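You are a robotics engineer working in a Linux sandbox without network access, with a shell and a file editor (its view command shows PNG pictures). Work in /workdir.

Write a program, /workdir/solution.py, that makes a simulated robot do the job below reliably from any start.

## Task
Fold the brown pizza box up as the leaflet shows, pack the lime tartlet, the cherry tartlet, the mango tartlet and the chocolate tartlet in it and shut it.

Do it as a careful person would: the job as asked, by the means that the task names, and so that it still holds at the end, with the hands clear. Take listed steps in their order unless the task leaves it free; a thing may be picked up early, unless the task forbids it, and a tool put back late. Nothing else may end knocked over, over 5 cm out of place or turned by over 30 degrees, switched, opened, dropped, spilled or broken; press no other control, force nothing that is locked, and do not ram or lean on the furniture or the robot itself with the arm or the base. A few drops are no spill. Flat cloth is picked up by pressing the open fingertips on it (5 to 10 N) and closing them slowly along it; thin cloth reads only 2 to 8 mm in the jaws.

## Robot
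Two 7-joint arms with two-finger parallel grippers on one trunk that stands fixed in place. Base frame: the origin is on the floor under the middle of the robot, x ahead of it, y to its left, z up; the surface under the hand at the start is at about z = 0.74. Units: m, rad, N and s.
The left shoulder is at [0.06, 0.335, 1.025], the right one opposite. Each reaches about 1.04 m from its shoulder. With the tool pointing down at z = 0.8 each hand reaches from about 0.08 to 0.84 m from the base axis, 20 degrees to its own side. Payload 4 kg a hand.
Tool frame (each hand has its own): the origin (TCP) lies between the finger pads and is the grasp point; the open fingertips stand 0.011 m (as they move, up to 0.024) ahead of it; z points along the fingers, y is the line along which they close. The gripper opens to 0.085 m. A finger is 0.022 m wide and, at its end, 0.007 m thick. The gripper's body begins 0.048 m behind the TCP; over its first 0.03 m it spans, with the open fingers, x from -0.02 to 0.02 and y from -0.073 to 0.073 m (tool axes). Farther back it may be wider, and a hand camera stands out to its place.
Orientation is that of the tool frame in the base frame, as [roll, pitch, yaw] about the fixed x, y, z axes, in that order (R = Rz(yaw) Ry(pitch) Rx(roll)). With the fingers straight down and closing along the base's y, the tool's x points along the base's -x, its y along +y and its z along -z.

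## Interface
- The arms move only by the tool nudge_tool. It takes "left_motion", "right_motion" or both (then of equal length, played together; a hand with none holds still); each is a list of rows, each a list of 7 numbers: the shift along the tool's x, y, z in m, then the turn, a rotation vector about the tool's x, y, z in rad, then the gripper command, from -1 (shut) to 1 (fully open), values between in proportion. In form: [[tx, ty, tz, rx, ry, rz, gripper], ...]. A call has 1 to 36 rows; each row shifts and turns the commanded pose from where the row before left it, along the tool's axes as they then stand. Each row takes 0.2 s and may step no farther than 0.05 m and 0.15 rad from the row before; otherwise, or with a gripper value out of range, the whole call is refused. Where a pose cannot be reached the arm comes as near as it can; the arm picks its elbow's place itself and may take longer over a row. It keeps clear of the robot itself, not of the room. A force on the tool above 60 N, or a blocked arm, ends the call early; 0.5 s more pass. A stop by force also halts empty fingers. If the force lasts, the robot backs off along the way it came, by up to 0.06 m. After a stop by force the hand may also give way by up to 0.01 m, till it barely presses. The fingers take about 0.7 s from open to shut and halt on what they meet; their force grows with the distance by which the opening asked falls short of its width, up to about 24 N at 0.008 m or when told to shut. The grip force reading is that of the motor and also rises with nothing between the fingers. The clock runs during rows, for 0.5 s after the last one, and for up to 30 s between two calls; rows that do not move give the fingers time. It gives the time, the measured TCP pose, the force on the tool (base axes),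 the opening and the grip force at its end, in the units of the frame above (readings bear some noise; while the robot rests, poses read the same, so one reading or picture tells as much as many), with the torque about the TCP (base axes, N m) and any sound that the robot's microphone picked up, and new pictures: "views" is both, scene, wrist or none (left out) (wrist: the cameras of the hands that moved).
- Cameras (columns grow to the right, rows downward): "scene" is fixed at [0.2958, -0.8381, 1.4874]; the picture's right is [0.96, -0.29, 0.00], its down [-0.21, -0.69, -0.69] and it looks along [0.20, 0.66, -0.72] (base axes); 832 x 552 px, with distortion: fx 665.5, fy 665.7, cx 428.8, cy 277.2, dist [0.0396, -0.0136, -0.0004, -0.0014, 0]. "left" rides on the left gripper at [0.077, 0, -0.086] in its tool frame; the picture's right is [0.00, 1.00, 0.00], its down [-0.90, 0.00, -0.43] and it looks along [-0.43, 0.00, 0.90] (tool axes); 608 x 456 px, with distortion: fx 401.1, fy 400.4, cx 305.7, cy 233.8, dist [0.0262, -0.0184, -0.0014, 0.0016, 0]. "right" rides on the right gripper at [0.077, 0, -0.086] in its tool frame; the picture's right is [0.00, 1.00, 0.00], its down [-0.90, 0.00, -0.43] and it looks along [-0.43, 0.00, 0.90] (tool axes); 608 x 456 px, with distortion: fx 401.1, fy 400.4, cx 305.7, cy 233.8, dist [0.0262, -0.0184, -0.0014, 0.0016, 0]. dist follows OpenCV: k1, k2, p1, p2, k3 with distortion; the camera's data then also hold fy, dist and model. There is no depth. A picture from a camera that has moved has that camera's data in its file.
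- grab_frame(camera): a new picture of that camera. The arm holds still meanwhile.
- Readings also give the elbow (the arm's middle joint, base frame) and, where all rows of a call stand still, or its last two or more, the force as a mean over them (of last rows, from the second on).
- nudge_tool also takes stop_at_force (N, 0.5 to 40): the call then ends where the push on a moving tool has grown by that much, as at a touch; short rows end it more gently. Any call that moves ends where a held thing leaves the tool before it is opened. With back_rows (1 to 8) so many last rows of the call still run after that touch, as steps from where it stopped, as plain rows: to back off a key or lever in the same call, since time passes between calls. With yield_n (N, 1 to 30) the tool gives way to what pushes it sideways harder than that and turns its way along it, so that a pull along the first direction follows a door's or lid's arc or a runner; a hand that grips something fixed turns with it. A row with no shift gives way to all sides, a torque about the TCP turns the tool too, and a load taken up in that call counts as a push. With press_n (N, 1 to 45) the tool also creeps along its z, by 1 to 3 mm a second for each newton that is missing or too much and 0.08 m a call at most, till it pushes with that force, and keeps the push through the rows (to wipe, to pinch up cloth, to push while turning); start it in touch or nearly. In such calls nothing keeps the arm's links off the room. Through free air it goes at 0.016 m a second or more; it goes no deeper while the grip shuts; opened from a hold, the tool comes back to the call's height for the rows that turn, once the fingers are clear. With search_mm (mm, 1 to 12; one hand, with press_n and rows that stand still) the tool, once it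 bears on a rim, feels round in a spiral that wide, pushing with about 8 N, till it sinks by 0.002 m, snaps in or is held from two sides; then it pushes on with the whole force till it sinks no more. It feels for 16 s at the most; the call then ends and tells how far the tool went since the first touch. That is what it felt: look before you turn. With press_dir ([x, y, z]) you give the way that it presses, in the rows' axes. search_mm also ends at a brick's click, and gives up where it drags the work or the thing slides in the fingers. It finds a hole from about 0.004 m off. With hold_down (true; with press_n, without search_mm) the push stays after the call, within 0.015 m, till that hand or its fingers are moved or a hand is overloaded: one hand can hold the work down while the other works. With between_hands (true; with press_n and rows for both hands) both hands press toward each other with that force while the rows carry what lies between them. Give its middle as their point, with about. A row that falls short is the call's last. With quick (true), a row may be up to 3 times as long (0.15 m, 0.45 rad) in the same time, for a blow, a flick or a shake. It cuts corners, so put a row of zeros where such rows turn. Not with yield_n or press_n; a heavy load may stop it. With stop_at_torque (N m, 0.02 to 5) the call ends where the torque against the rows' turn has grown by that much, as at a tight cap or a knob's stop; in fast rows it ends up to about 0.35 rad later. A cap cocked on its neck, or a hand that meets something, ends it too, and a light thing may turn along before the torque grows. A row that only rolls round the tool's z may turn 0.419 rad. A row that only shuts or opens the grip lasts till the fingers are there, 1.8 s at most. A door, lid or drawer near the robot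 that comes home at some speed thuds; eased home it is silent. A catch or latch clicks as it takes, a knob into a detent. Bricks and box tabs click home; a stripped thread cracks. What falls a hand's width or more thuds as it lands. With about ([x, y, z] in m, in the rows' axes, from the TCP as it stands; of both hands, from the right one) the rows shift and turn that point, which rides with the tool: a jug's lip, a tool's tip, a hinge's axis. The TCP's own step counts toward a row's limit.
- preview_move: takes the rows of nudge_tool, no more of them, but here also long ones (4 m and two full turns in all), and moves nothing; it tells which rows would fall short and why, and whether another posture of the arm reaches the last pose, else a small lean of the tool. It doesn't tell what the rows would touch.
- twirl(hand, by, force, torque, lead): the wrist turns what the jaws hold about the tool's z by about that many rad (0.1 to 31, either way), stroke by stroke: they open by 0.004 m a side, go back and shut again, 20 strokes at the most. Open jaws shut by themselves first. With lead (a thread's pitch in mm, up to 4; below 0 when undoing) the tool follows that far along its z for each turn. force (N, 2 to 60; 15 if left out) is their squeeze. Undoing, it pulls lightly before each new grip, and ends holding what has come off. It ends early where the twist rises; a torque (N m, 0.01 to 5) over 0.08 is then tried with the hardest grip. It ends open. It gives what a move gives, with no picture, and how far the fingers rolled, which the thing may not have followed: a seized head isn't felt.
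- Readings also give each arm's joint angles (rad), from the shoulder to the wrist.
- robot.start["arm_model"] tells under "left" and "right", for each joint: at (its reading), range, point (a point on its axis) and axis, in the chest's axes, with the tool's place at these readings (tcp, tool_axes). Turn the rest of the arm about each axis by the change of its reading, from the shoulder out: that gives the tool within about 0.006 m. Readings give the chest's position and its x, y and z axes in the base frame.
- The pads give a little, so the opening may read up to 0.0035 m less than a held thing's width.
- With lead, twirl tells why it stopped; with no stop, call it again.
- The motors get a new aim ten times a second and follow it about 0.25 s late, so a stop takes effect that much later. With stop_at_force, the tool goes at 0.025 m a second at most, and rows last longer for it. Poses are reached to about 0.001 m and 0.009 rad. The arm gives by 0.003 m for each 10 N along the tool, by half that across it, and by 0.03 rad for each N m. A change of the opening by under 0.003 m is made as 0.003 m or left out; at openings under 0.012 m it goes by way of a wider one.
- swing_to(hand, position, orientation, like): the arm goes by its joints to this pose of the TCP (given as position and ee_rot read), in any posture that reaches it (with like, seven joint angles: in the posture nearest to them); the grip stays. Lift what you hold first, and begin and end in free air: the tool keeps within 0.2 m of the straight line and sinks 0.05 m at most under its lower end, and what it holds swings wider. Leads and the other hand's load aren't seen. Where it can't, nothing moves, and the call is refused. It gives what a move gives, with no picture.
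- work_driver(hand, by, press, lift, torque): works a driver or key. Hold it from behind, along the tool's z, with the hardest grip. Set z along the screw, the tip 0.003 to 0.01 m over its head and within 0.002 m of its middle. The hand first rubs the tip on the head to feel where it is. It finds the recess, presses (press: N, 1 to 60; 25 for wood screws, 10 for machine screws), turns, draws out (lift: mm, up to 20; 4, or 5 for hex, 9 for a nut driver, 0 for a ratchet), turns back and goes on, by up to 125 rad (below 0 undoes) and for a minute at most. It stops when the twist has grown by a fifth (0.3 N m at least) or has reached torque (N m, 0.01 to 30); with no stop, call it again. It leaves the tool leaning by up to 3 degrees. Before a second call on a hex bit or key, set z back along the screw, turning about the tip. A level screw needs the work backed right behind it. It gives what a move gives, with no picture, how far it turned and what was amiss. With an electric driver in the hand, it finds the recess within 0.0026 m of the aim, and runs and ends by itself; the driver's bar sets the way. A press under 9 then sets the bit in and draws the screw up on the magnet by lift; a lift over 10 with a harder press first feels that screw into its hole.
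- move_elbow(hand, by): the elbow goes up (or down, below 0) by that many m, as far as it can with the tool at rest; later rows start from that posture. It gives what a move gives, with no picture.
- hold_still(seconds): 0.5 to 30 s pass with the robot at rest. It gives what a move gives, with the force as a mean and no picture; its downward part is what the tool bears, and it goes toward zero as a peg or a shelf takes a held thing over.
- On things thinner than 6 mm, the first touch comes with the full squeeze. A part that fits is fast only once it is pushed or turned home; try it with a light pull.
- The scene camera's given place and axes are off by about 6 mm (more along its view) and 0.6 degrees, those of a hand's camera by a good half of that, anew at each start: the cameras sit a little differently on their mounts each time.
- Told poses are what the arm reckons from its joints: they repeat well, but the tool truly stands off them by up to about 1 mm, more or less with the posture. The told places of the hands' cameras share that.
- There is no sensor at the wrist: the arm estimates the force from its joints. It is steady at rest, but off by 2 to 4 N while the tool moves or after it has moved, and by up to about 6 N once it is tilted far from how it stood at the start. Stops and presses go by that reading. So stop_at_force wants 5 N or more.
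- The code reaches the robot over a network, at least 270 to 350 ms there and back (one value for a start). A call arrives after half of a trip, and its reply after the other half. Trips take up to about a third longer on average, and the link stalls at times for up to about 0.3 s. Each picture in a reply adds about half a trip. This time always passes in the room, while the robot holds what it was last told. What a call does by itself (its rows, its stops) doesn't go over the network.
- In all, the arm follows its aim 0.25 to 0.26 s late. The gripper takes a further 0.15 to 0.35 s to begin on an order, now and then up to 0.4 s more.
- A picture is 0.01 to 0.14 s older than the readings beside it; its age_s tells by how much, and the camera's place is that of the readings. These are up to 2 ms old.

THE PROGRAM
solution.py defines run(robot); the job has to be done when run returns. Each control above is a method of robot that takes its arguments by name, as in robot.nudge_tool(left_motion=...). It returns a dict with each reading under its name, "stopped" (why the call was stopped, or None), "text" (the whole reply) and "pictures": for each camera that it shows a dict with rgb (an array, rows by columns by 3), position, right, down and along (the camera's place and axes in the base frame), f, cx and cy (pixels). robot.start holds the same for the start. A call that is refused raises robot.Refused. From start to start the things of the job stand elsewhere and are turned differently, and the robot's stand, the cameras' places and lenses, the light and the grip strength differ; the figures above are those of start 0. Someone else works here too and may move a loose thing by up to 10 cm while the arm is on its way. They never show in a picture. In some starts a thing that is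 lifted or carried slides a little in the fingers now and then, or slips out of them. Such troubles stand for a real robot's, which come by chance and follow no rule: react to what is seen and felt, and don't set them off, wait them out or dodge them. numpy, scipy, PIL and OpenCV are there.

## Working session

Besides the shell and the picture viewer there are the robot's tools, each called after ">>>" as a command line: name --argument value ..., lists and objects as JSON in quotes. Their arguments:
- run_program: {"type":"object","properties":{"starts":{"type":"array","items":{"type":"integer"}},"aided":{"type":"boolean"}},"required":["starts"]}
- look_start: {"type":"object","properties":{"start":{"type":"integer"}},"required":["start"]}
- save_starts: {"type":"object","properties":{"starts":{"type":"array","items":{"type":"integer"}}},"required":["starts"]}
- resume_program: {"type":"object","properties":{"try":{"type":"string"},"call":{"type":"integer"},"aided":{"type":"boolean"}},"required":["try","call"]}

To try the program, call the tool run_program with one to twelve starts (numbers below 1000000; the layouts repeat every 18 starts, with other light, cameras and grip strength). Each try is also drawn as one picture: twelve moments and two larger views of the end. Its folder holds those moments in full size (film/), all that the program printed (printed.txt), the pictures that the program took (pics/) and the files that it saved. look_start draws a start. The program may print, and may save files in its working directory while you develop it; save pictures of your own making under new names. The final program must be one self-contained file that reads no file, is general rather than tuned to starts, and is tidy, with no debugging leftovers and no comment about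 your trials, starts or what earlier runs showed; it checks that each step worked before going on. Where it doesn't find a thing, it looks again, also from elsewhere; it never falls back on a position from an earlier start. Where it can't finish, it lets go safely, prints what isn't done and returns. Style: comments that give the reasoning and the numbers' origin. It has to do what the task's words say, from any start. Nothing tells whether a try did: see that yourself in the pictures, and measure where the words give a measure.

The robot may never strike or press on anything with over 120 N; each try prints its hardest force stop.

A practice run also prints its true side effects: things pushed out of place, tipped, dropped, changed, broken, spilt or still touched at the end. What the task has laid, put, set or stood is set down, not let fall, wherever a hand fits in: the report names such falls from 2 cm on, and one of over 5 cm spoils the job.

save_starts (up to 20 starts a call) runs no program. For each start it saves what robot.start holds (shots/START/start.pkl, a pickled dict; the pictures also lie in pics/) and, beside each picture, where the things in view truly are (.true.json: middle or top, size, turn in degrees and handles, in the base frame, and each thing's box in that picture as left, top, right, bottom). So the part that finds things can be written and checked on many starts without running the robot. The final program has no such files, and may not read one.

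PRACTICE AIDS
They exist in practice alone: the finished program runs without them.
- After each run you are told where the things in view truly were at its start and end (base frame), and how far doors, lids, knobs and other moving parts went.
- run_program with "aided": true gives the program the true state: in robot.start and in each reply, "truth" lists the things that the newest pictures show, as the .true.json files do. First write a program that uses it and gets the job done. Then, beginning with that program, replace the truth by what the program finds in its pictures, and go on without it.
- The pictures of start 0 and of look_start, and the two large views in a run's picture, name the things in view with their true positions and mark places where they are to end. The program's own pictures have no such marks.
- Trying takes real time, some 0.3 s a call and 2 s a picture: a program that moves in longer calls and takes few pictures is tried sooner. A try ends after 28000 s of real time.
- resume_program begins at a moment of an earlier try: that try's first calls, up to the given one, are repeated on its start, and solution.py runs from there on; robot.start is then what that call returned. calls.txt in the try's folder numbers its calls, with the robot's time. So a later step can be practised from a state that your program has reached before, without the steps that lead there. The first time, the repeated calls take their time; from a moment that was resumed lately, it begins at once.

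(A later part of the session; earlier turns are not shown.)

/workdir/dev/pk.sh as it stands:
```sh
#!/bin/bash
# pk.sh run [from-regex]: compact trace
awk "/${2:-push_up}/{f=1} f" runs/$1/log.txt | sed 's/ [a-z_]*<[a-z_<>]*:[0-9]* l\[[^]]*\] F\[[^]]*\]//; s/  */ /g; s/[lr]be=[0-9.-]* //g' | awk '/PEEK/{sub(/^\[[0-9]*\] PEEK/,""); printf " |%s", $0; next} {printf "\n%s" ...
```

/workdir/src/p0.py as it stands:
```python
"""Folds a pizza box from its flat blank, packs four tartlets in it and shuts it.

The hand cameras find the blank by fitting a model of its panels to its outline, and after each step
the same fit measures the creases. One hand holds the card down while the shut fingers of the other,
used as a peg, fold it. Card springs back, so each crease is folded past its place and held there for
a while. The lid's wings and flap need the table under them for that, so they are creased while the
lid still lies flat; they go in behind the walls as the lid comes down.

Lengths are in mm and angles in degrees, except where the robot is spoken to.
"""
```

```bash
cd /workdir; dev/pk.sh $(ls runs | tail -1) | grep -E "stage|LOOK|trouble|heard"
```

```text
[78] 299s r[ -1.1 -56.7 78.2] F[-0.4 2.1 -4.4] | stage1 [0, 0] fw=91.6 iw=11.9 lfe=104.9 ls=84.0 rfe=96.6 rs=79.0 wt=34.7 [2.1 0.7]
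[80] 303s r[ -1.3 -48.3 48.3] F[-2.1 -1. -5.1] | stage2 [0, 0] fw=86.0 iw=38.9 lfe=89.7 ls=84.0 rfe=91.5 rs=82.4 wt=57.2 [2.1 0.7]
[82] 306s r[ -0.8 -53. 21.1] F[-2.7 -0.3 -5. ] | stage3 [0, 0] fw=87.7 iw=43.5 lfe=90.0 ls=89.0 rfe=89.9 rs=89.0 wt=90.4 [2.1 0.7]
[83] trouble: test 3
[85] LOOK box[522.8 -59. -2.7] err[-2.2 -0. ] yaw-3.0 front=52.6/50.5 bias0.0 | fw=50.5 iw=21.0 lfe=85.3 ls=87.1 rfe=84.2 rs=86.5 wt=46.5
[90] 333s r[ -0.5 -43.7 45.3] F[-1.6 0.3 -0.4] | stage1 [35, 42] fw=50.6 iw=20.9 lfe=85.3 ls=86.5 rfe=83.6 rs=85.8 [ 2.2 -1. ]
[92] 336s r[ -0.7 -50.8 42.7] F[-1.2 0.1 -1.4] | stage2 [35, 42] fw=50.6 iw=20.9 lfe=85.3 ls=86.5 rfe=83.6 rs=85.8 [ 2.2 -1. ]
[94] 338s r[ -1. -55. 19.4] F[-1. 0.2 0. ] | stage3 [35, 42] fw=50.6 iw=20.9 lfe=85.3 ls=86.5 rfe=83.6 rs=85.8 [ 2.2 -1. ]
[98] 347s r[ 1. -101. 5.9] F[ 0.4 -3.2 -1.7] | stage4 [35, 42] fw=15.7 iw=20.9 lfe=85.3 ls=86.5 rfe=73.6 rs=85.7 wt=46.2 [2.2 0. ]
[99] trouble: test 4
[101] LOOK box[523.3 -56.5 -2.5] err[-1.7 0.5] yaw-2.0 front=24.2/31.4 bias0.0 | fw=31.4 iw=20.9 lfe=85.2 ls=86.5 rfe=74.9 rs=83.6 wt=46.1
[106] 372s r[ -1.2 -42.8 45.4] F[-0.2 0.5 -1.8] | stage1 [35, 42] fw=85.9 iw=28.9 lfe=89.1 ls=86.2 rfe=90.3 rs=85.5 wt=69.4 [ 1.7 -0.5]
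[108] 375s r[ -1.7 -50.2 44. ] F[-0.7 -1.2 -2.6] | stage2 [35, 42] fw=81.9 iw=32.1 lfe=88.6 ls=86.2 rfe=88.5 rs=85.7 wt=72.6 [ 1.7 -0.5]
[110] 378s r[ -1.8 -53.9 20.8] F[-1.7 -1.7 -4.5] | stage3 [35, 42] fw=87.3 iw=44.2 lfe=89.4 ls=89.5 rfe=89.4 rs=89.5 wt=91.3 [ 1.7 -0.5]
[114] 385s r[ -1. -79.5 9.8] F[ -0.5 -28.4 -6.8] | stage4 [35, 42] fw=89.8 iw=106.1 lfe=89.5 ls=89.9 rfe=89.5 rs=89.9 wt=74.3 [ 1.7 -1.5]
[117] 393s r[ -3.5 -79.5 2.8] F[ 0.2 -12.8 -33.6] heard: click, click
[120] LOOK box[522.6 -58.4 -1.9] err[-3.4 -0.4] yaw-2.0 bias0.0 | fw=89.3 iw=88.4 ls=89.9 rs=89.9 wt=90.7
```

```bash
cd /workdir; ls; ls src; wc -l src/p*.py; cat src/mk.sh; awk 'length>120 {print FILENAME": "FNR}' src/p*.py
```

```text
__pycache__
dev
pics
runs
shots
solution.py
src
src_bak6
src_bak7
src_bak8
src_bak9
start0
mk.sh
p0.py
p1.py
p2.py
p3.py
p4.py
p5.py
p6.py
t1.py
t2.py
tail.py
   10 src/p0.py
   74 src/p1.py
  165 src/p2.py
  253 src/p3.py
   79 src/p4.py
  120 src/p5.py
  729 src/p6.py
 1430 total
#!/bin/bash
# mk.sh final | mk.sh dev ["extra python"] | mk.sh res "TRY:STEP ..." ["extra python"]
cd /workdir; cat src/p0.py src/p[1-6].py > solution.py 2>/dev/null
[ "$1" = final ] && exit
cat src/tail.py >> solution.py
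if [ "$1" = res ]; then python3 - $2 <<'P'
import sys,base64,pickle
out={}
for a in sys.argv[1:]:
    t,s=a.split(':'); b=open(f'runs/{t}/state{s}.pkl','rb').read(); c=pickle.loads(b)[1]
    tm={int(l.split()[0]):float(l.split()[1]) for l in open(f'runs/{t}/calls.txt') if l.split()[0].isdigit()}[c]
    out[tm]=base64.b64encode(b); print(t,'step',s,'call',c,'time',tm)
open('solution.py','a').write('RESUME='+repr(out)+'\n')
P
echo "$3" >> solution.py; else echo "$2" >> solution.py; fi
python3 -m pyflakes solution.py 2>/dev/null | head; python3 -m py_compile solution.py
```

```bash
cd /workdir; cat src/p0.py src/p1.py src/p2.py
```

```text
"""Folds a pizza box from its flat blank, packs four tartlets in it and shuts it.

The hand cameras find the blank by fitting a model of its panels to its outline, and after each step
the same fit measures the creases. One hand holds the card down while the shut fingers of the other,
used as a peg, fold it. Card springs back, so each crease is folded past its place and held there for
a while. The lid's wings and flap need the table under them for that, so they are creased while the
lid still lies flat; they go in behind the walls as the lid comes down.

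Lengths are in mm and angles in degrees, except where the robot is spoken to.
"""
from contextlib import suppress

import cv2
import numpy as np
from scipy.spatial import KDTree
from scipy.spatial.transform import Rotation

X, Y, Z = np.eye(3)
TABLE_Z = 0.74          # m, from the task
HANDS = ('left', 'right')


class Trouble(Exception):
    """A step did not go as it should."""


# --------------------------------------------------------------------------- geometry

def vec(*values):
    return np.array(values, float)


def unit(v):
    return np.asarray(v, float) / np.linalg.norm(v)


def sind(angle):
    return np.sin(np.radians(angle))


def cosd(angle):
    return np.cos(np.radians(angle))


def turned(axis, angle):
    """Matrix of a turn by `angle` degrees about a unit axis."""
    return cv2.Rodrigues(np.asarray(axis, float) * np.radians(angle))[0]


def tool_axes(along, camera):
    """Tool frame whose fingers point `along` and whose camera stands out toward `camera`."""
    z = unit(along)
    x = unit(camera - z * (camera @ z))
    return np.column_stack([x, np.cross(z, x), z])


class Frame:
    """A frame that lies on the table top, in mm and degrees.

    With hand = -1 its y axis is mirrored, so that one set of paths serves for a lid on either side.
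    """

    def __init__(self, x=0.0, y=0.0, yaw=0.0, hand=1):
        self.pose, self.hand = vec(x, y, yaw), hand
        self.axes = turned(Z, yaw) @ np.diag([1, hand, 1])
        self.origin = vec(x, y, 0)

    def to_room(self, points):
        return np.asarray(points, float) @ self.axes.T + self.origin

    def from_room(self, points):
        return (np.asarray(points, float) - self.origin) @ self.axes

    def shifted(self, by):
        return Frame(*self.to_room(by)[:2], self.pose[2], self.hand)


ROOM = Frame()          # the base frame in mm, with z counted from the table top


def in_mm(position):
    """A position as the robot tells it, in the room frame."""
    return (np.asarray(position, float) - TABLE_Z * Z) * 1000


# --------------------------------------------------------------------------- the arms

SHOULDERS = {'left': vec(60, 335, 285), 'right': vec(60, -335, 285)}
WRIST = 333             # from the fingertips back to the wrist's middle
REACH = vec(255, 690)   # from shoulder to wrist; the elbow stops at 230, and the arm is straight at 735
POSTURE = [-0.5, 0.2, -0.9, 1.5, 0.1, 1.5, 2.7]     # elbow out; the last joint has room for a quarter turn


def tip_ahead(gap):
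    """How far the fingertips stand ahead of the TCP (mm): the fingers swing on a linkage."""
    return np.interp(gap, [0, 12, 25, 40, 55.6, 71, 85], [23.8, 24.4, 23.8, 22.3, 19.8, 15.8, 10.7])


class Way:
    """A waypoint of the fingertips; what is left out stays as it was.

    along: where the fingers point; camera: the side to which the hand camera stands out;
    push: the force (N) that the fingertips are to exert there; rows: least number of 0.2 s rows.
    """

    def __init__(self, tip=None, along=None, camera=None, gap=None, push=None, rows=1):
        self.tip, self.along, self.camera = tip, along, camera
        self.gap, self.push, self.rows = gap, push, rows


class Arms:
    """Moves both hands along waypoints that are given in `self.frame`."""

    def __init__(self, robot):
        self.robot, self.reply, self.frame = robot, robot.start, ROOM
        self.model = robot.start['arm_model']
        self.gap = {hand: self.opening(hand) for hand in HANDS}
        self.clicks = 0     # how many the microphone has picked up
        self.forget_aim()

    def forget_aim(self):
        """At the start, and after a call that ends early, the command is where the hands stand."""
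        self.aim = {hand: self.measured(hand) for hand in HANDS}    # the pose last commanded
        self.goal = dict(self.aim)                                  # the same without the allowance for a push
        self.push = {hand: np.zeros(3) for hand in HANDS}

    def call(self, control, **arguments):
        try:
            self.reply = control(**arguments)
        except self.robot.Refused as refusal:
            self.forget_aim()
            raise Trouble('a move was refused (%s)' % refusal) from refusal
        self.clicks += sum(line.count('click') for line in self.reply['text'].splitlines() if 'heard' in line)

    def measured(self, hand):
        return (in_mm(self.reply[hand + '_position']),
                Rotation.from_euler('xyz', self.reply[hand + '_ee_rot']).as_matrix())

    def opening(self, hand):
        return self.reply[hand + '_finger_gap'] * 1000

    def tip(self, hand):
        tcp, axes = self.measured(hand)
        return self.frame.from_room(tcp + axes[:, 2] * tip_ahead(self.opening(hand)))

    def force(self, hand):
        """The force that the hand exerts."""
        return -np.array(self.reply[hand + '_ft_force']) @ self.frame.axes

    def give(self, hand, force):
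        """Shift (mm) and turn (rad) by which the arm yields to a force at the fingertips.

        Commanding that much beyond a contact makes the arm a spring that exerts the force. The joints
        yield by 1 and 2 mrad per N m (shoulder and elbow, wrist); the rest is the task's 0.3 mm/N along
        the tool and half that across it.
        """
        model = self.model[hand]
        turn, shift, points, axes = np.eye(3), np.zeros(3), [], []
        for point, axis, at, now in zip(np.array(model['point']), np.array(model['axis']), model['at'],
                                        self.reply[hand + '_joint angles']):
            points.append(turn @ point + shift)
            axes.append(turn @ unit(axis))
            joint = turned(unit(axis), np.degrees(now - at))
            turn, shift = turn @ joint, shift + turn @ (point - joint @ point)
        tcp, along = turn @ model['tcp'] + shift, turn @ model['tool_axes'][2]
        jacobian = np.vstack([np.cross(axes, tcp - np.array(points)).T, np.transpose(axes)])
        moment = np.cross(along * tip_ahead(0) / 1000, force)
        yields = jacobian @ (vec(1, 1, 1, 1, 2, 2, 2) * 1e-3 * (jacobian.T @ np.r_[force, moment]))
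        return yields[:3] * 1000 + 0.15 * (force + along * (along @ force)), yields[3:] + 0.015 * moment

    def plan(self, hand, ways, step):
        """The commanded pose and opening of each row."""
        (tcp, axes), (goal, wanted), gap = self.aim[hand], self.goal[hand], self.gap[hand]
        tip, push, rows = goal + wanted[:, 2] * tip_ahead(gap), self.push[hand], []
        for way in ways:
            gap = gap if way.gap is None else way.gap
            if way.tip is not None:
                tip, push = self.frame.to_room(way.tip), np.zeros(3)
            if way.push is not None:
                push = self.frame.axes @ way.push
            wanted = tool_axes(wanted[:, 2] if way.along is None else self.frame.axes @ way.along,
                               wanted[:, 0] if way.camera is None else self.frame.axes @ way.camera)
            goal = tip - wanted[:, 2] * tip_ahead(gap)
            shift, turn = self.give(hand, push)
            end, end_axes = goal + shift, Rotation.from_rotvec(turn).as_matrix() @ wanted
            swing = Rotation.from_matrix(axes.T @ end_axes).as_rotvec()
            count = max(way.rows, int(np.ceil(max(np.linalg.norm(end - tcp) / step, np.linalg.norm(swing) / 0.14))))
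            rows += [(tcp + (end - tcp) * part, axes @ Rotation.from_rotvec(swing * part).as_matrix(), gap)
                     for part in np.arange(1, count + 1) / count]
            tcp, axes = end, end_axes
        self.goal[hand], self.push[hand] = (goal, wanted), push
        return rows

    def move(self, paths, step=30, **options):
        """Plays the waypoints of one hand or both, at no more than `step` mm a row."""
        plans = {hand: self.plan(hand, ways, step) for hand, ways in paths.items()}
        count = max(map(len, plans.values()))
        for first in range(0, count, 36):
            motions = {}
            for hand, plan in plans.items():
                rows = motions[hand + '_motion'] = []
                for index in range(first, min(first + 36, count)):
                    (tcp, axes), (end, end_axes, gap) = self.aim[hand], plan[min(index, len(plan) - 1)]
                    row = [*(end - tcp) @ axes / 1000, *Rotation.from_matrix(axes.T @ end_axes).as_rotvec(),
                           np.clip(gap / 42.5 - 1, -1, 1)]
                    rows.append([float(value) for value in row])
                    self.aim[hand], self.gap[hand] = (end, end_axes), gap
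            self.call(self.robot.nudge_tool, **motions, **options)
            short = [hand for hand in plans if hand + ' hand out of reach' in self.reply['text']]
            if self.reply['stopped'] or short:
                self.forget_aim()
                raise Trouble('a move ended early (%s)' % (self.reply['stopped'] or 'out of reach'))

    def travel(self, paths, **options):
        """A move through free air. Its end shows how far the command has crept from what was reckoned."""
        self.move({hand: ways + [Way()] for hand, ways in paths.items()}, step=45, **options)
        for hand in paths:
            # Only part of the miss is taken over, as the rest may be the joints' friction.
            tcp, axes = self.aim[hand]
            self.aim[hand] = (tcp + 0.6 * (self.measured(hand)[0] - tcp), axes)

    def wait(self, seconds):
        self.call(self.robot.hold_still, seconds=seconds)

    def swing(self, hand, tip):
        """Brings a hand, pointing down, to a place by its joints, in the posture that leaves its wrist free to turn."""
        self.call(self.robot.swing_to, hand=hand, position=list((tip + tip_ahead(0) * Z) / 1000 + TABLE_Z * Z),
                  orientation=[np.pi, 0, np.pi], like=POSTURE)
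        self.forget_aim()

    def overreach(self, hand, tip, along=-Z):
        """By how much (a level vector) the wrist would stand too far from the shoulder, or too near."""
        arm = self.frame.to_room(tip) - WRIST * unit(self.frame.axes @ along) - SHOULDERS[hand]
        level, limits = np.hypot(*arm[:2]), np.sqrt(np.maximum(REACH ** 2 - arm[2] ** 2, 0))
        return (level - np.clip(level, *limits)) * unit(arm * vec(1, 1, 0)) @ self.frame.axes

    def nearest(self, hand, tip, along=-Z):
        """The place nearest to `tip`, at its height, that the hand can reach."""
        return tip - self.overreach(hand, tip, along)

    def withdraw(self, height):
        """Draws both hands back along their fingers, the way they came, until they are that high."""
        paths = {}
        for hand in HANDS:
            tip, along = self.tip(hand), self.measured(hand)[1][:, 2] @ self.frame.axes
            back = np.clip((height - tip[2]) / max(-along[2], 0.1), 0, 150)
            paths[hand] = [Way(tip - min(back, 4) * along, rows=2), Way(self.nearest(hand, tip - back * along, along))]
        self.move(paths)
```

```bash
cd /workdir; cat src/p3.py src/p4.py
```

```text
# --------------------------------------------------------------------------- the box

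# The box frame has its origin in the middle of the floor, y toward the lid and x away from the robot.
# All sizes were measured on the flat blank, in mm.
CARD = 2.5              # thickness
MID = 1.3               # height of the creases' axes


def mirrored(half):
    return half + [(-x, y) for x, y in reversed(half)]


# name: (parent, a point of the crease, direction from the crease to the free edge, outline on the flat blank)
PANELS = {
    'floor': (None, (0, 0), Y, mirrored([(91.4, -96.6), (91.4, 96.8)])),
    'front': ('floor', (0, -96.6), -Y, mirrored([(93, -96.6), (93, -139.5)])),
    'top': ('front', (0, -139.5), -Y, mirrored([(89, -139.5), (89, -146.4)])),
    'inner': ('top', (0, -146.4), -Y, mirrored([(88.5, -146.4), (85.7, -188), (68, -188), (66, -191),
                                                (35, -191), (33, -188)])),
    'back': ('floor', (0, 96.8), Y, mirrored([(91.4, 96.8), (91.4, 139.8)])),
    'lid': ('back', (0, 139.8), Y, mirrored([(88, 139.8), (88, 322.7)])),
    'flap': ('lid', (0, 322.7), Y, mirrored([(82.5, 322.7), (71, 357.7)])),
}
SIDES = {-1: 'near', 1: 'far'}
for sign, word in SIDES.items():
    for name, parent, crease, out, outline in (
            ('side', 'floor', (91.4, 0), sign * X, [(91.4, -93.3), (134.7, -93.3), (134.7, 93.3), (91.4, 93.3)]),
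            ('front ear', word + ' side', (0, -93.3), -Y,
             [(94.5, -93.3), (132.7, -93.3), (132.7, -131), (122.5, -150), (94.5, -150)]),
            ('back ear', word + ' side', (0, 93.3), Y,
             [(94.5, 93.3), (132.7, 93.3), (132.7, 123.5), (123.5, 143.3), (94.5, 143.3)]),
            ('wing', 'lid', (87, 0), sign * X,
             [(87, 144), (100, 150), (114, 165), (122.5, 184), (122.5, 302.5), (87, 315.5)])):
        PANELS[word + ' ' + name] = (parent, (sign * crease[0], crease[1]), out, [(sign * x, y) for x, y in outline])


class Box:
    """Where the box lies (a Frame) and how far each crease is folded (degrees)."""

    def __init__(self, frame, folds=None):
        self.frame, self.folds = frame, dict(folds or dict.fromkeys(PANELS, 0.0))

    def values(self, names):
        return np.r_[self.frame.pose, [self.folds[name] for name in names]]

    def with_values(self, names, values):
        return Box(Frame(*values[:3], self.frame.hand), {**self.folds, **dict(zip(names, values[3:]))})

    def slope(self):
        """How far the lid has come over: 0 when it lies flat, 180 when it is shut."""
        return self.folds['back'] + self.folds['lid']

    def height(self):
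        return np.concatenate(self.corners(), 1)[..., 2].max()

    def corners(self):
        """For each panel its corners in the room: [outer or inner face, corner, xyz]."""
        placed, corners = {None: (self.frame.axes, self.frame.origin)}, []
        for name, (parent, crease, out, outline) in PANELS.items():
            (turn, shift), pivot = placed[parent], vec(*crease, MID)
            fold = turned(vec(out[1], -out[0], 0), self.folds[name])
            turn, shift = placed[name] = turn @ fold, shift + turn @ (pivot - fold @ pivot)
            corners.append(np.array([[(x, y, z) for x, y in outline] for z in (0, CARD)]) @ turn.T + shift)
        return corners


# --------------------------------------------------------------------------- pictures

# What one of a hand's own fingers hides of its picture (px) when shut and when open, with a margin for the
# camera's mounting. The other finger is its mirror image.
SHUT_FINGER = np.array([(-20, 456), (150, 340), (225, 340), (240, 282), (268, 266), (304, 266), (304, 456)])
OPEN_FINGER = np.array([(-20, 456), (-20, 410), (55, 350), (120, 285), (185, 285), (185, 380), (160, 456)])


class Picture:
    """A picture with its camera, sorted into card, table and the rest."""

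    def __init__(self, data, mount, shut=True):
        self.data, self.mount = data, mount
        self.rgb = cv2.GaussianBlur(np.asarray(data['rgb'], np.float32), (0, 0), 0.7)
        self.position = in_mm(data['position'])
        self.axes = np.column_stack([data['right'], data['down'], data['along']])
        finger = cv2.fillPoly(np.zeros(self.rgb.shape[:2], np.uint8), [SHUT_FINGER if shut else OPEN_FINGER], 1)
        self.clear = (finger | finger[:, ::-1]) == 0
        # Logs of colours' ratios don't depend on the light's strength. The table has as much red as blue, so
        # balancing those on it removes the colour cast. Card is then 0.3 to 0.6 warm and paper up to 0.15.
        warmth, green = self.tints(1)
        table = (green > 0.1) & (green - warmth / 2 > 0.05) & self.clear
        cast, level = (np.median(warmth[table]), np.median(green[table])) if table.any() else (0, 0.2)
        self.warmth, green = self.tints(np.exp(cast * vec(-0.5, 0, 0.5)))
        self.card = (self.warmth > 0.21) & (green < 0.16)
        self.table = (green > 0.45 * level) & ~self.card & self.clear      # glare halves its green at worst

    def tints(self, gains):
        """How warm (red against blue) and how green each pixel is; the offset calms the noise in the dark."""
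        red, green, blue = np.moveaxis(np.log(self.rgb * gains + 12), 2, 0)
        # Where a bright picture clips the red, it is put as far above green as green is above blue, as in card.
        red = np.where(self.rgb[..., 0] > 247, np.maximum(red, 2 * green - blue), red)
        return red - blue, green - (red + blue) / 2

    def project(self, points, mount=None):
        """Pixels of room points. `mount` is the camera's true shift (mm) and turn (mrad) in its told axes."""
        mount = self.mount if mount is None else mount
        seen = ((points - self.position) @ self.axes - mount[:3]) @ cv2.Rodrigues(mount[3:] / 1000)[0]
        # Far outside the view the lens's polynomial turns back on itself, hence the limits.
        x, y = np.moveaxis(np.clip(seen[..., :2] / np.maximum(seen[..., 2:], 10), -30, 30), -1, 0)
        k1, k2, p1, p2, _ = self.data['dist']
        square = np.minimum(x * x + y * y, 1.2)
        scale = 1 + k1 * square + k2 * square ** 2 + 2 * (p1 * np.clip(y, -1, 1) + p2 * np.clip(x, -1, 1))
        return np.stack([self.data['f'] * (x * scale + p2 * square) + self.data['cx'],
                         self.data['fy'] * (y * scale + p1 * square) + self.data['cy']], -1)

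    def at(self, layer, pixels):
        """Values of a layer at a table of pixels; 0 outside the picture."""
        return cv2.remap(layer.astype(np.float32), pixels.astype(np.float32), None, cv2.INTER_LINEAR)

    def silhouette(self, corners):
        mask = np.zeros(self.card.shape, np.uint8)
        pixels = np.rint(self.project(np.concatenate(corners, 1)) * 16).astype(np.int32)
        for panel in np.split(pixels, np.cumsum([panel.shape[1] for panel in corners])[:-1], 1):
            cv2.fillPoly(mask, [panel[0]], 1, shift=4)
            cv2.fillPoly(mask, [panel[1]], 1, shift=4)
        return mask


def overlap(pictures, box):
    """Pixels of card that the box's silhouette covers, less the other pixels that it covers."""
    corners, score = box.corners(), 0
    for picture in pictures:
        covered = (picture.silhouette(corners) > 0) & picture.clear
        score += 2 * np.count_nonzero(covered & picture.card) - np.count_nonzero(covered)
    return score


def climb(pictures, box):
    """Shifts and turns the box while the overlap grows."""
    pose, best, stride = box.frame.pose, overlap(pictures, box), 16
    while stride >= 2:
        before = best
        for change in np.vstack([np.eye(3), -np.eye(3)]) * vec(1, 1, 0.3) * stride:
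            score = overlap(pictures, box.with_values([], pose + change))
            if score > best:
                pose, best = pose + change, score
        stride /= 2 if best == before else 1
    return box.with_values([], pose)


def scan(pictures, box, name):
    """Tries all angles of a crease; the expected one stays unless another is clearly better."""
    highest = 54 if name == 'front' else 120        # the sides stop the front wall at 92, and it keeps 0.6 of that
    tries = [box.with_values([name], np.r_[box.frame.pose, angle]) for angle in range(0, highest + 1, 6)]
    best = max(tries, key=lambda other: overlap(pictures, other))
    return best if overlap(pictures, best) > overlap(pictures, box) + 150 else box


def best_fit(pictures, boxes, creases=()):
    """Coarse fit: of several guesses at the box, each one placed and bent to suit the pictures, the best."""
    boxes = [climb(pictures, box) for box in boxes]
    for name in creases:
        boxes = [scan(pictures, box, name) for box in boxes]
    return max(boxes, key=lambda box: overlap(pictures, box))


def rim(box):
    """Points every 7 mm along all panels' edges, [face, point, xyz], and each one's edge and panel."""
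    points, along, panels = [], [], []
    for (name, (_, _, _, outline)), corners in zip(PANELS.items(), box.corners()):
        for first in range(len(outline)):
            start, edge = corners[:, first - 1], corners[:, first] - corners[:, first - 1]
            count = int(np.linalg.norm(np.subtract(outline[first], outline[first - 1])) / 7)
            points.append(start[:, None] + edge[:, None] * (np.arange(count)[:, None] + 0.5) / max(count, 1))
            along += [edge[0] / np.linalg.norm(edge[0])] * count
            panels += [name] * count
    return np.concatenate(points, 1), np.array(along), np.array(panels)


def match_edges(picture, box, reach):
    """Looks for the card's edge across the box's silhouette, up to `reach` px to either side.

    Returns the rim points that should be seen, their faces and normals, and where along each normal
    the edge was found (nan for nowhere).
    """
    points, along, _ = rim(box)
    pixels = picture.project(points)
    normal = (picture.project(points[0] + along) - pixels[0]) @ [[0, 1], [-1, 0]]
    normal /= np.linalg.norm(normal, axis=1, keepdims=True) + 1e-9
    across = lambda middle, steps: middle[:, None] + normal[:, None] * steps[:, None]
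    covered = picture.at(picture.silhouette(box.corners()), across(pixels.mean(0), vec(-6, -3.5, 3.5, 6))) > 0.5
    normal[covered[:, 2]] *= -1
    face = (np.sum((pixels[1] - pixels[0]) * normal, 1) > 0).astype(int)
    pixels = pixels[face, np.arange(len(face))]
    steps = np.arange(-reach - 5, reach + 6.0)
    profile = across(pixels, steps)
    index = np.flatnonzero((covered[:, 0] == covered[:, 1]) & (covered[:, 2] == covered[:, 3])
                           & (covered[:, 1] != covered[:, 2]) & (picture.at(picture.clear, profile).min(1) > 0.99))
    found = np.full(len(index), np.nan)
    cards, colours = picture.at(picture.card, profile) > 0.5, picture.at(picture.rgb, profile)
    for row, (card, colour) in enumerate(zip(cards[index], colours[index])):
        ends = [i for i in np.flatnonzero(card[4:-5] & ~card[5:-4]) + 4
                if card[i - 3:i].all() and not card[i + 1:i + 5].any()]
        if ends:
            # The edge lies where the blend from the card's colour to the background's is half done.
            i = min(ends, key=lambda end: abs(steps[end]))
            blend = colour[i - 2:i + 5] @ vec(1, 0, -1)
            share = np.clip((blend[1:-1] - blend[-1]) / max(blend[0] - blend[-1], 1), 0, 1)
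            found[row] = steps[i] - 1.5 + share.sum() + pixels[index[row]] @ normal[index[row]]
    return index, face[index], normal[index], found


def refine(pictures, box, names=(), calibrate=False):
    """Fine fit of the box's place and the named creases to the card's edges, by least squares.

    With `calibrate` the cameras' mounts are fitted too. Returns the box and the share of its
    silhouette that was found within 2 px.
    """
    mounts = list({id(picture.mount): picture.mount for picture in pictures}.values()) if calibrate else []
    count = 3 + len(names)
    values = np.concatenate([box.values(names), *mounts])
    expected = np.r_[values[:count], np.zeros(6 * len(mounts))]
    # How far each value may well be off; the mounts' 3.5 mm and 6 mrad are the task's.
    spread = np.r_[20, 20, 5, np.full(len(names), 10), [3.5, 3.5, 3.5, 6, 6, 6] * len(mounts)]

    def misses(trial):
        points = rim(box.with_values(names, trial[:count]))[0]
        tried = {id(mount): part for mount, part in zip(mounts, trial[count:].reshape(-1, 6))}
        return np.concatenate([
            np.sum(picture.project(points[face, index], tried.get(id(picture.mount))) * normal, 1) - found
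            for picture, (index, face, normal, found) in zip(pictures, matches)])

    for reach in (14, 8, 4, 4):
        matches = [match_edges(picture, box, reach) for picture in pictures]
        miss = misses(values)
        slopes = np.nan_to_num([(misses(values + change) - miss) / 0.05 for change in np.eye(len(values)) * 0.05])
        # Edges that are far off for this round count less: they belong to something else.
        weights = np.nan_to_num(1 / (1 + (miss / (reach / 4)) ** 2))
        values = values - np.linalg.solve((slopes * weights) @ slopes.T + np.diag(spread ** -2.0),
                                          (slopes * weights) @ np.nan_to_num(miss) + (values - expected) / spread ** 2)
        box = box.with_values(names, values[:count])
        for mount, part in zip(mounts, values[count:].reshape(-1, 6)):
            mount[:] = part
    miss = misses(values)
    return box, np.count_nonzero(np.abs(miss) < 2) / max(len(miss), 40)


def search_blank(pictures):
    """Finds the flat blank anywhere on the table, with its lid to either side."""
    flat = [Box(Frame(x, y, yaw, hand)) for x in range(400, 800, 50) for y in range(-300, 301, 60)
            for yaw in range(-60, 61, 30) for hand in (1, -1)]
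    flat.sort(key=lambda box: -overlap(pictures, box))
    starts = [box for hand in (1, -1) for box in [box for box in flat if box.frame.hand == hand][:2]]
    return best_fit(pictures, starts)


# --------------------------------------------------------------------------- the table and the tartlets

CELL = 2.0              # mm, of the maps seen from above
GRID = np.stack(np.meshgrid(np.arange(200, 960, CELL), np.arange(-660, 660, CELL), [0.0], indexing='ij'), -1)[:, :, 0]
RIM = 19.0              # height of a tartlet's rim; it is 54 mm across there and 30 mm high in all
FILLINGS = ('lime', 'cherry', 'mango', 'chocolate')


def ring(inner, outer):
    """A filter that gives the mean over a ring (mm)."""
    reach = np.arange(-int(outer / CELL), int(outer / CELL) + 1) * CELL
    radius = np.hypot(*np.meshgrid(reach, reach))
    mask = (radius >= inner) & (radius <= outer)
    return (mask / mask.sum()).astype(np.float32)


def mean_over(layer, inner, outer):
    return cv2.filter2D(layer.astype(np.float32), -1, ring(inner, outer), borderType=cv2.BORDER_CONSTANT)


def filling_of(rgb, distance):
    """Names a filling by its colour, in shares of the cream's brightness; `distance` is from the middle."""
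    rgb = rgb / np.percentile(rgb[distance < 12, 0], 80)
    red, green, blue = np.median(rgb[(distance > 13) & (distance < 19)], 0)
    if green - blue < 0.23:     # 0.05 for the dark fillings, 0.43 for the light ones
        return 'cherry' if 2 * red - green > 1 else 'chocolate'     # 1.4 and 0.5
    # A bright picture turns both light ones the same yellow, but the lime's leaf stays green.
    red, green, blue = rgb[distance < 19].T
    return 'lime' if np.percentile(green - np.maximum(red, blue), 98) > 0.07 else 'mango'


def find_tartlets(picture):
    """The tartlets that a picture shows whole, by filling: a white star, 20 mm across, in a disc of warm colours."""
    pixels = picture.project(GRID + RIM * Z)
    rgb, warm = picture.at(picture.rgb, pixels), np.clip(picture.at(picture.warmth, pixels) / 0.2 - 0.4, 0, 1)
    seen = picture.at(picture.clear, pixels) > 0.99
    # Seen at a slant the cream, which stands above the rim, would seem to lie farther from the camera.
    pixels = picture.project(GRID + (RIM + 4) * Z)
    cream = ((picture.at(picture.warmth, pixels) < 0.25)
             & (picture.at(picture.rgb.min(2), pixels) > 1.25 * mean_over(rgb.min(2), 13, 20)))
    # A clear star scores 0.9 and the leaflet's drawings up to 0.6. A slant blurs a star down to 0.5; then the
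    # disc's outline has to show too, which it does on the table though not on card.
    star = mean_over(cream, 0, 9) - 2 * mean_over(cream, 13, 20)
    disc = mean_over(warm, 21, 26) - mean_over(warm, 29, 34)
    likely = (star > 0.72) | ((cv2.dilate(star, np.ones((5, 5))) > 0.4) & (disc > 0.38))
    likely &= (mean_over(warm > 0.35, 13, 24) > 0.85) & (mean_over(seen, 0, 27) > 0.97)
    score = likely * np.maximum(star, 2 * disc)
    found = {}
    while score.max() > 0:
        distance = np.linalg.norm(GRID - GRID.reshape(-1, 3)[score.argmax()], axis=2)
        found.setdefault(filling_of(rgb, distance), GRID[(distance < 7) & (score > 0.85 * score.max())].mean(0))
        score[distance < 40] = 0
    return found


class Table:
    """What the pictures show of the table top around the box."""

    def __init__(self, pictures, box, tartlets):
        top, other = np.zeros((2, *GRID.shape[:2]), bool)
        for picture in pictures:
            pixels = picture.project(GRID)
            hidden = cv2.dilate(picture.silhouette(box.corners()), np.ones((9, 9), np.uint8)) > 0
            top |= picture.at(picture.table, pixels) > 0.5
            other |= picture.at(picture.clear & ~hidden, pixels) > 0.99
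        # The means bridge the dark joints between the boards.
        top = mean_over(top, 0, 10) > 0.5
        other = mean_over(other & ~top, 0, 6) > 0.9
        for place in tartlets.values():
            distance = np.linalg.norm(GRID - place, axis=2)
            top, other = top | (distance < 45), other & (distance > 55)
        self.top, x = top, GRID[:, 0, 0]
        # The near edge runs along y, where "other" gives way to table; the leaflet stands beyond the box.
        ahead = np.abs(GRID[0, :, 1]) < 300
        turn = np.cumsum((other[:, ahead].sum(1) - top[:, ahead].sum(1)) * (x < 560))
        self.edge = x[np.flatnonzero(turn == turn.max())[-1]] + CELL / 2
        self.leaflet = GRID[other & (GRID[..., 0] > self.edge + 150)]
```

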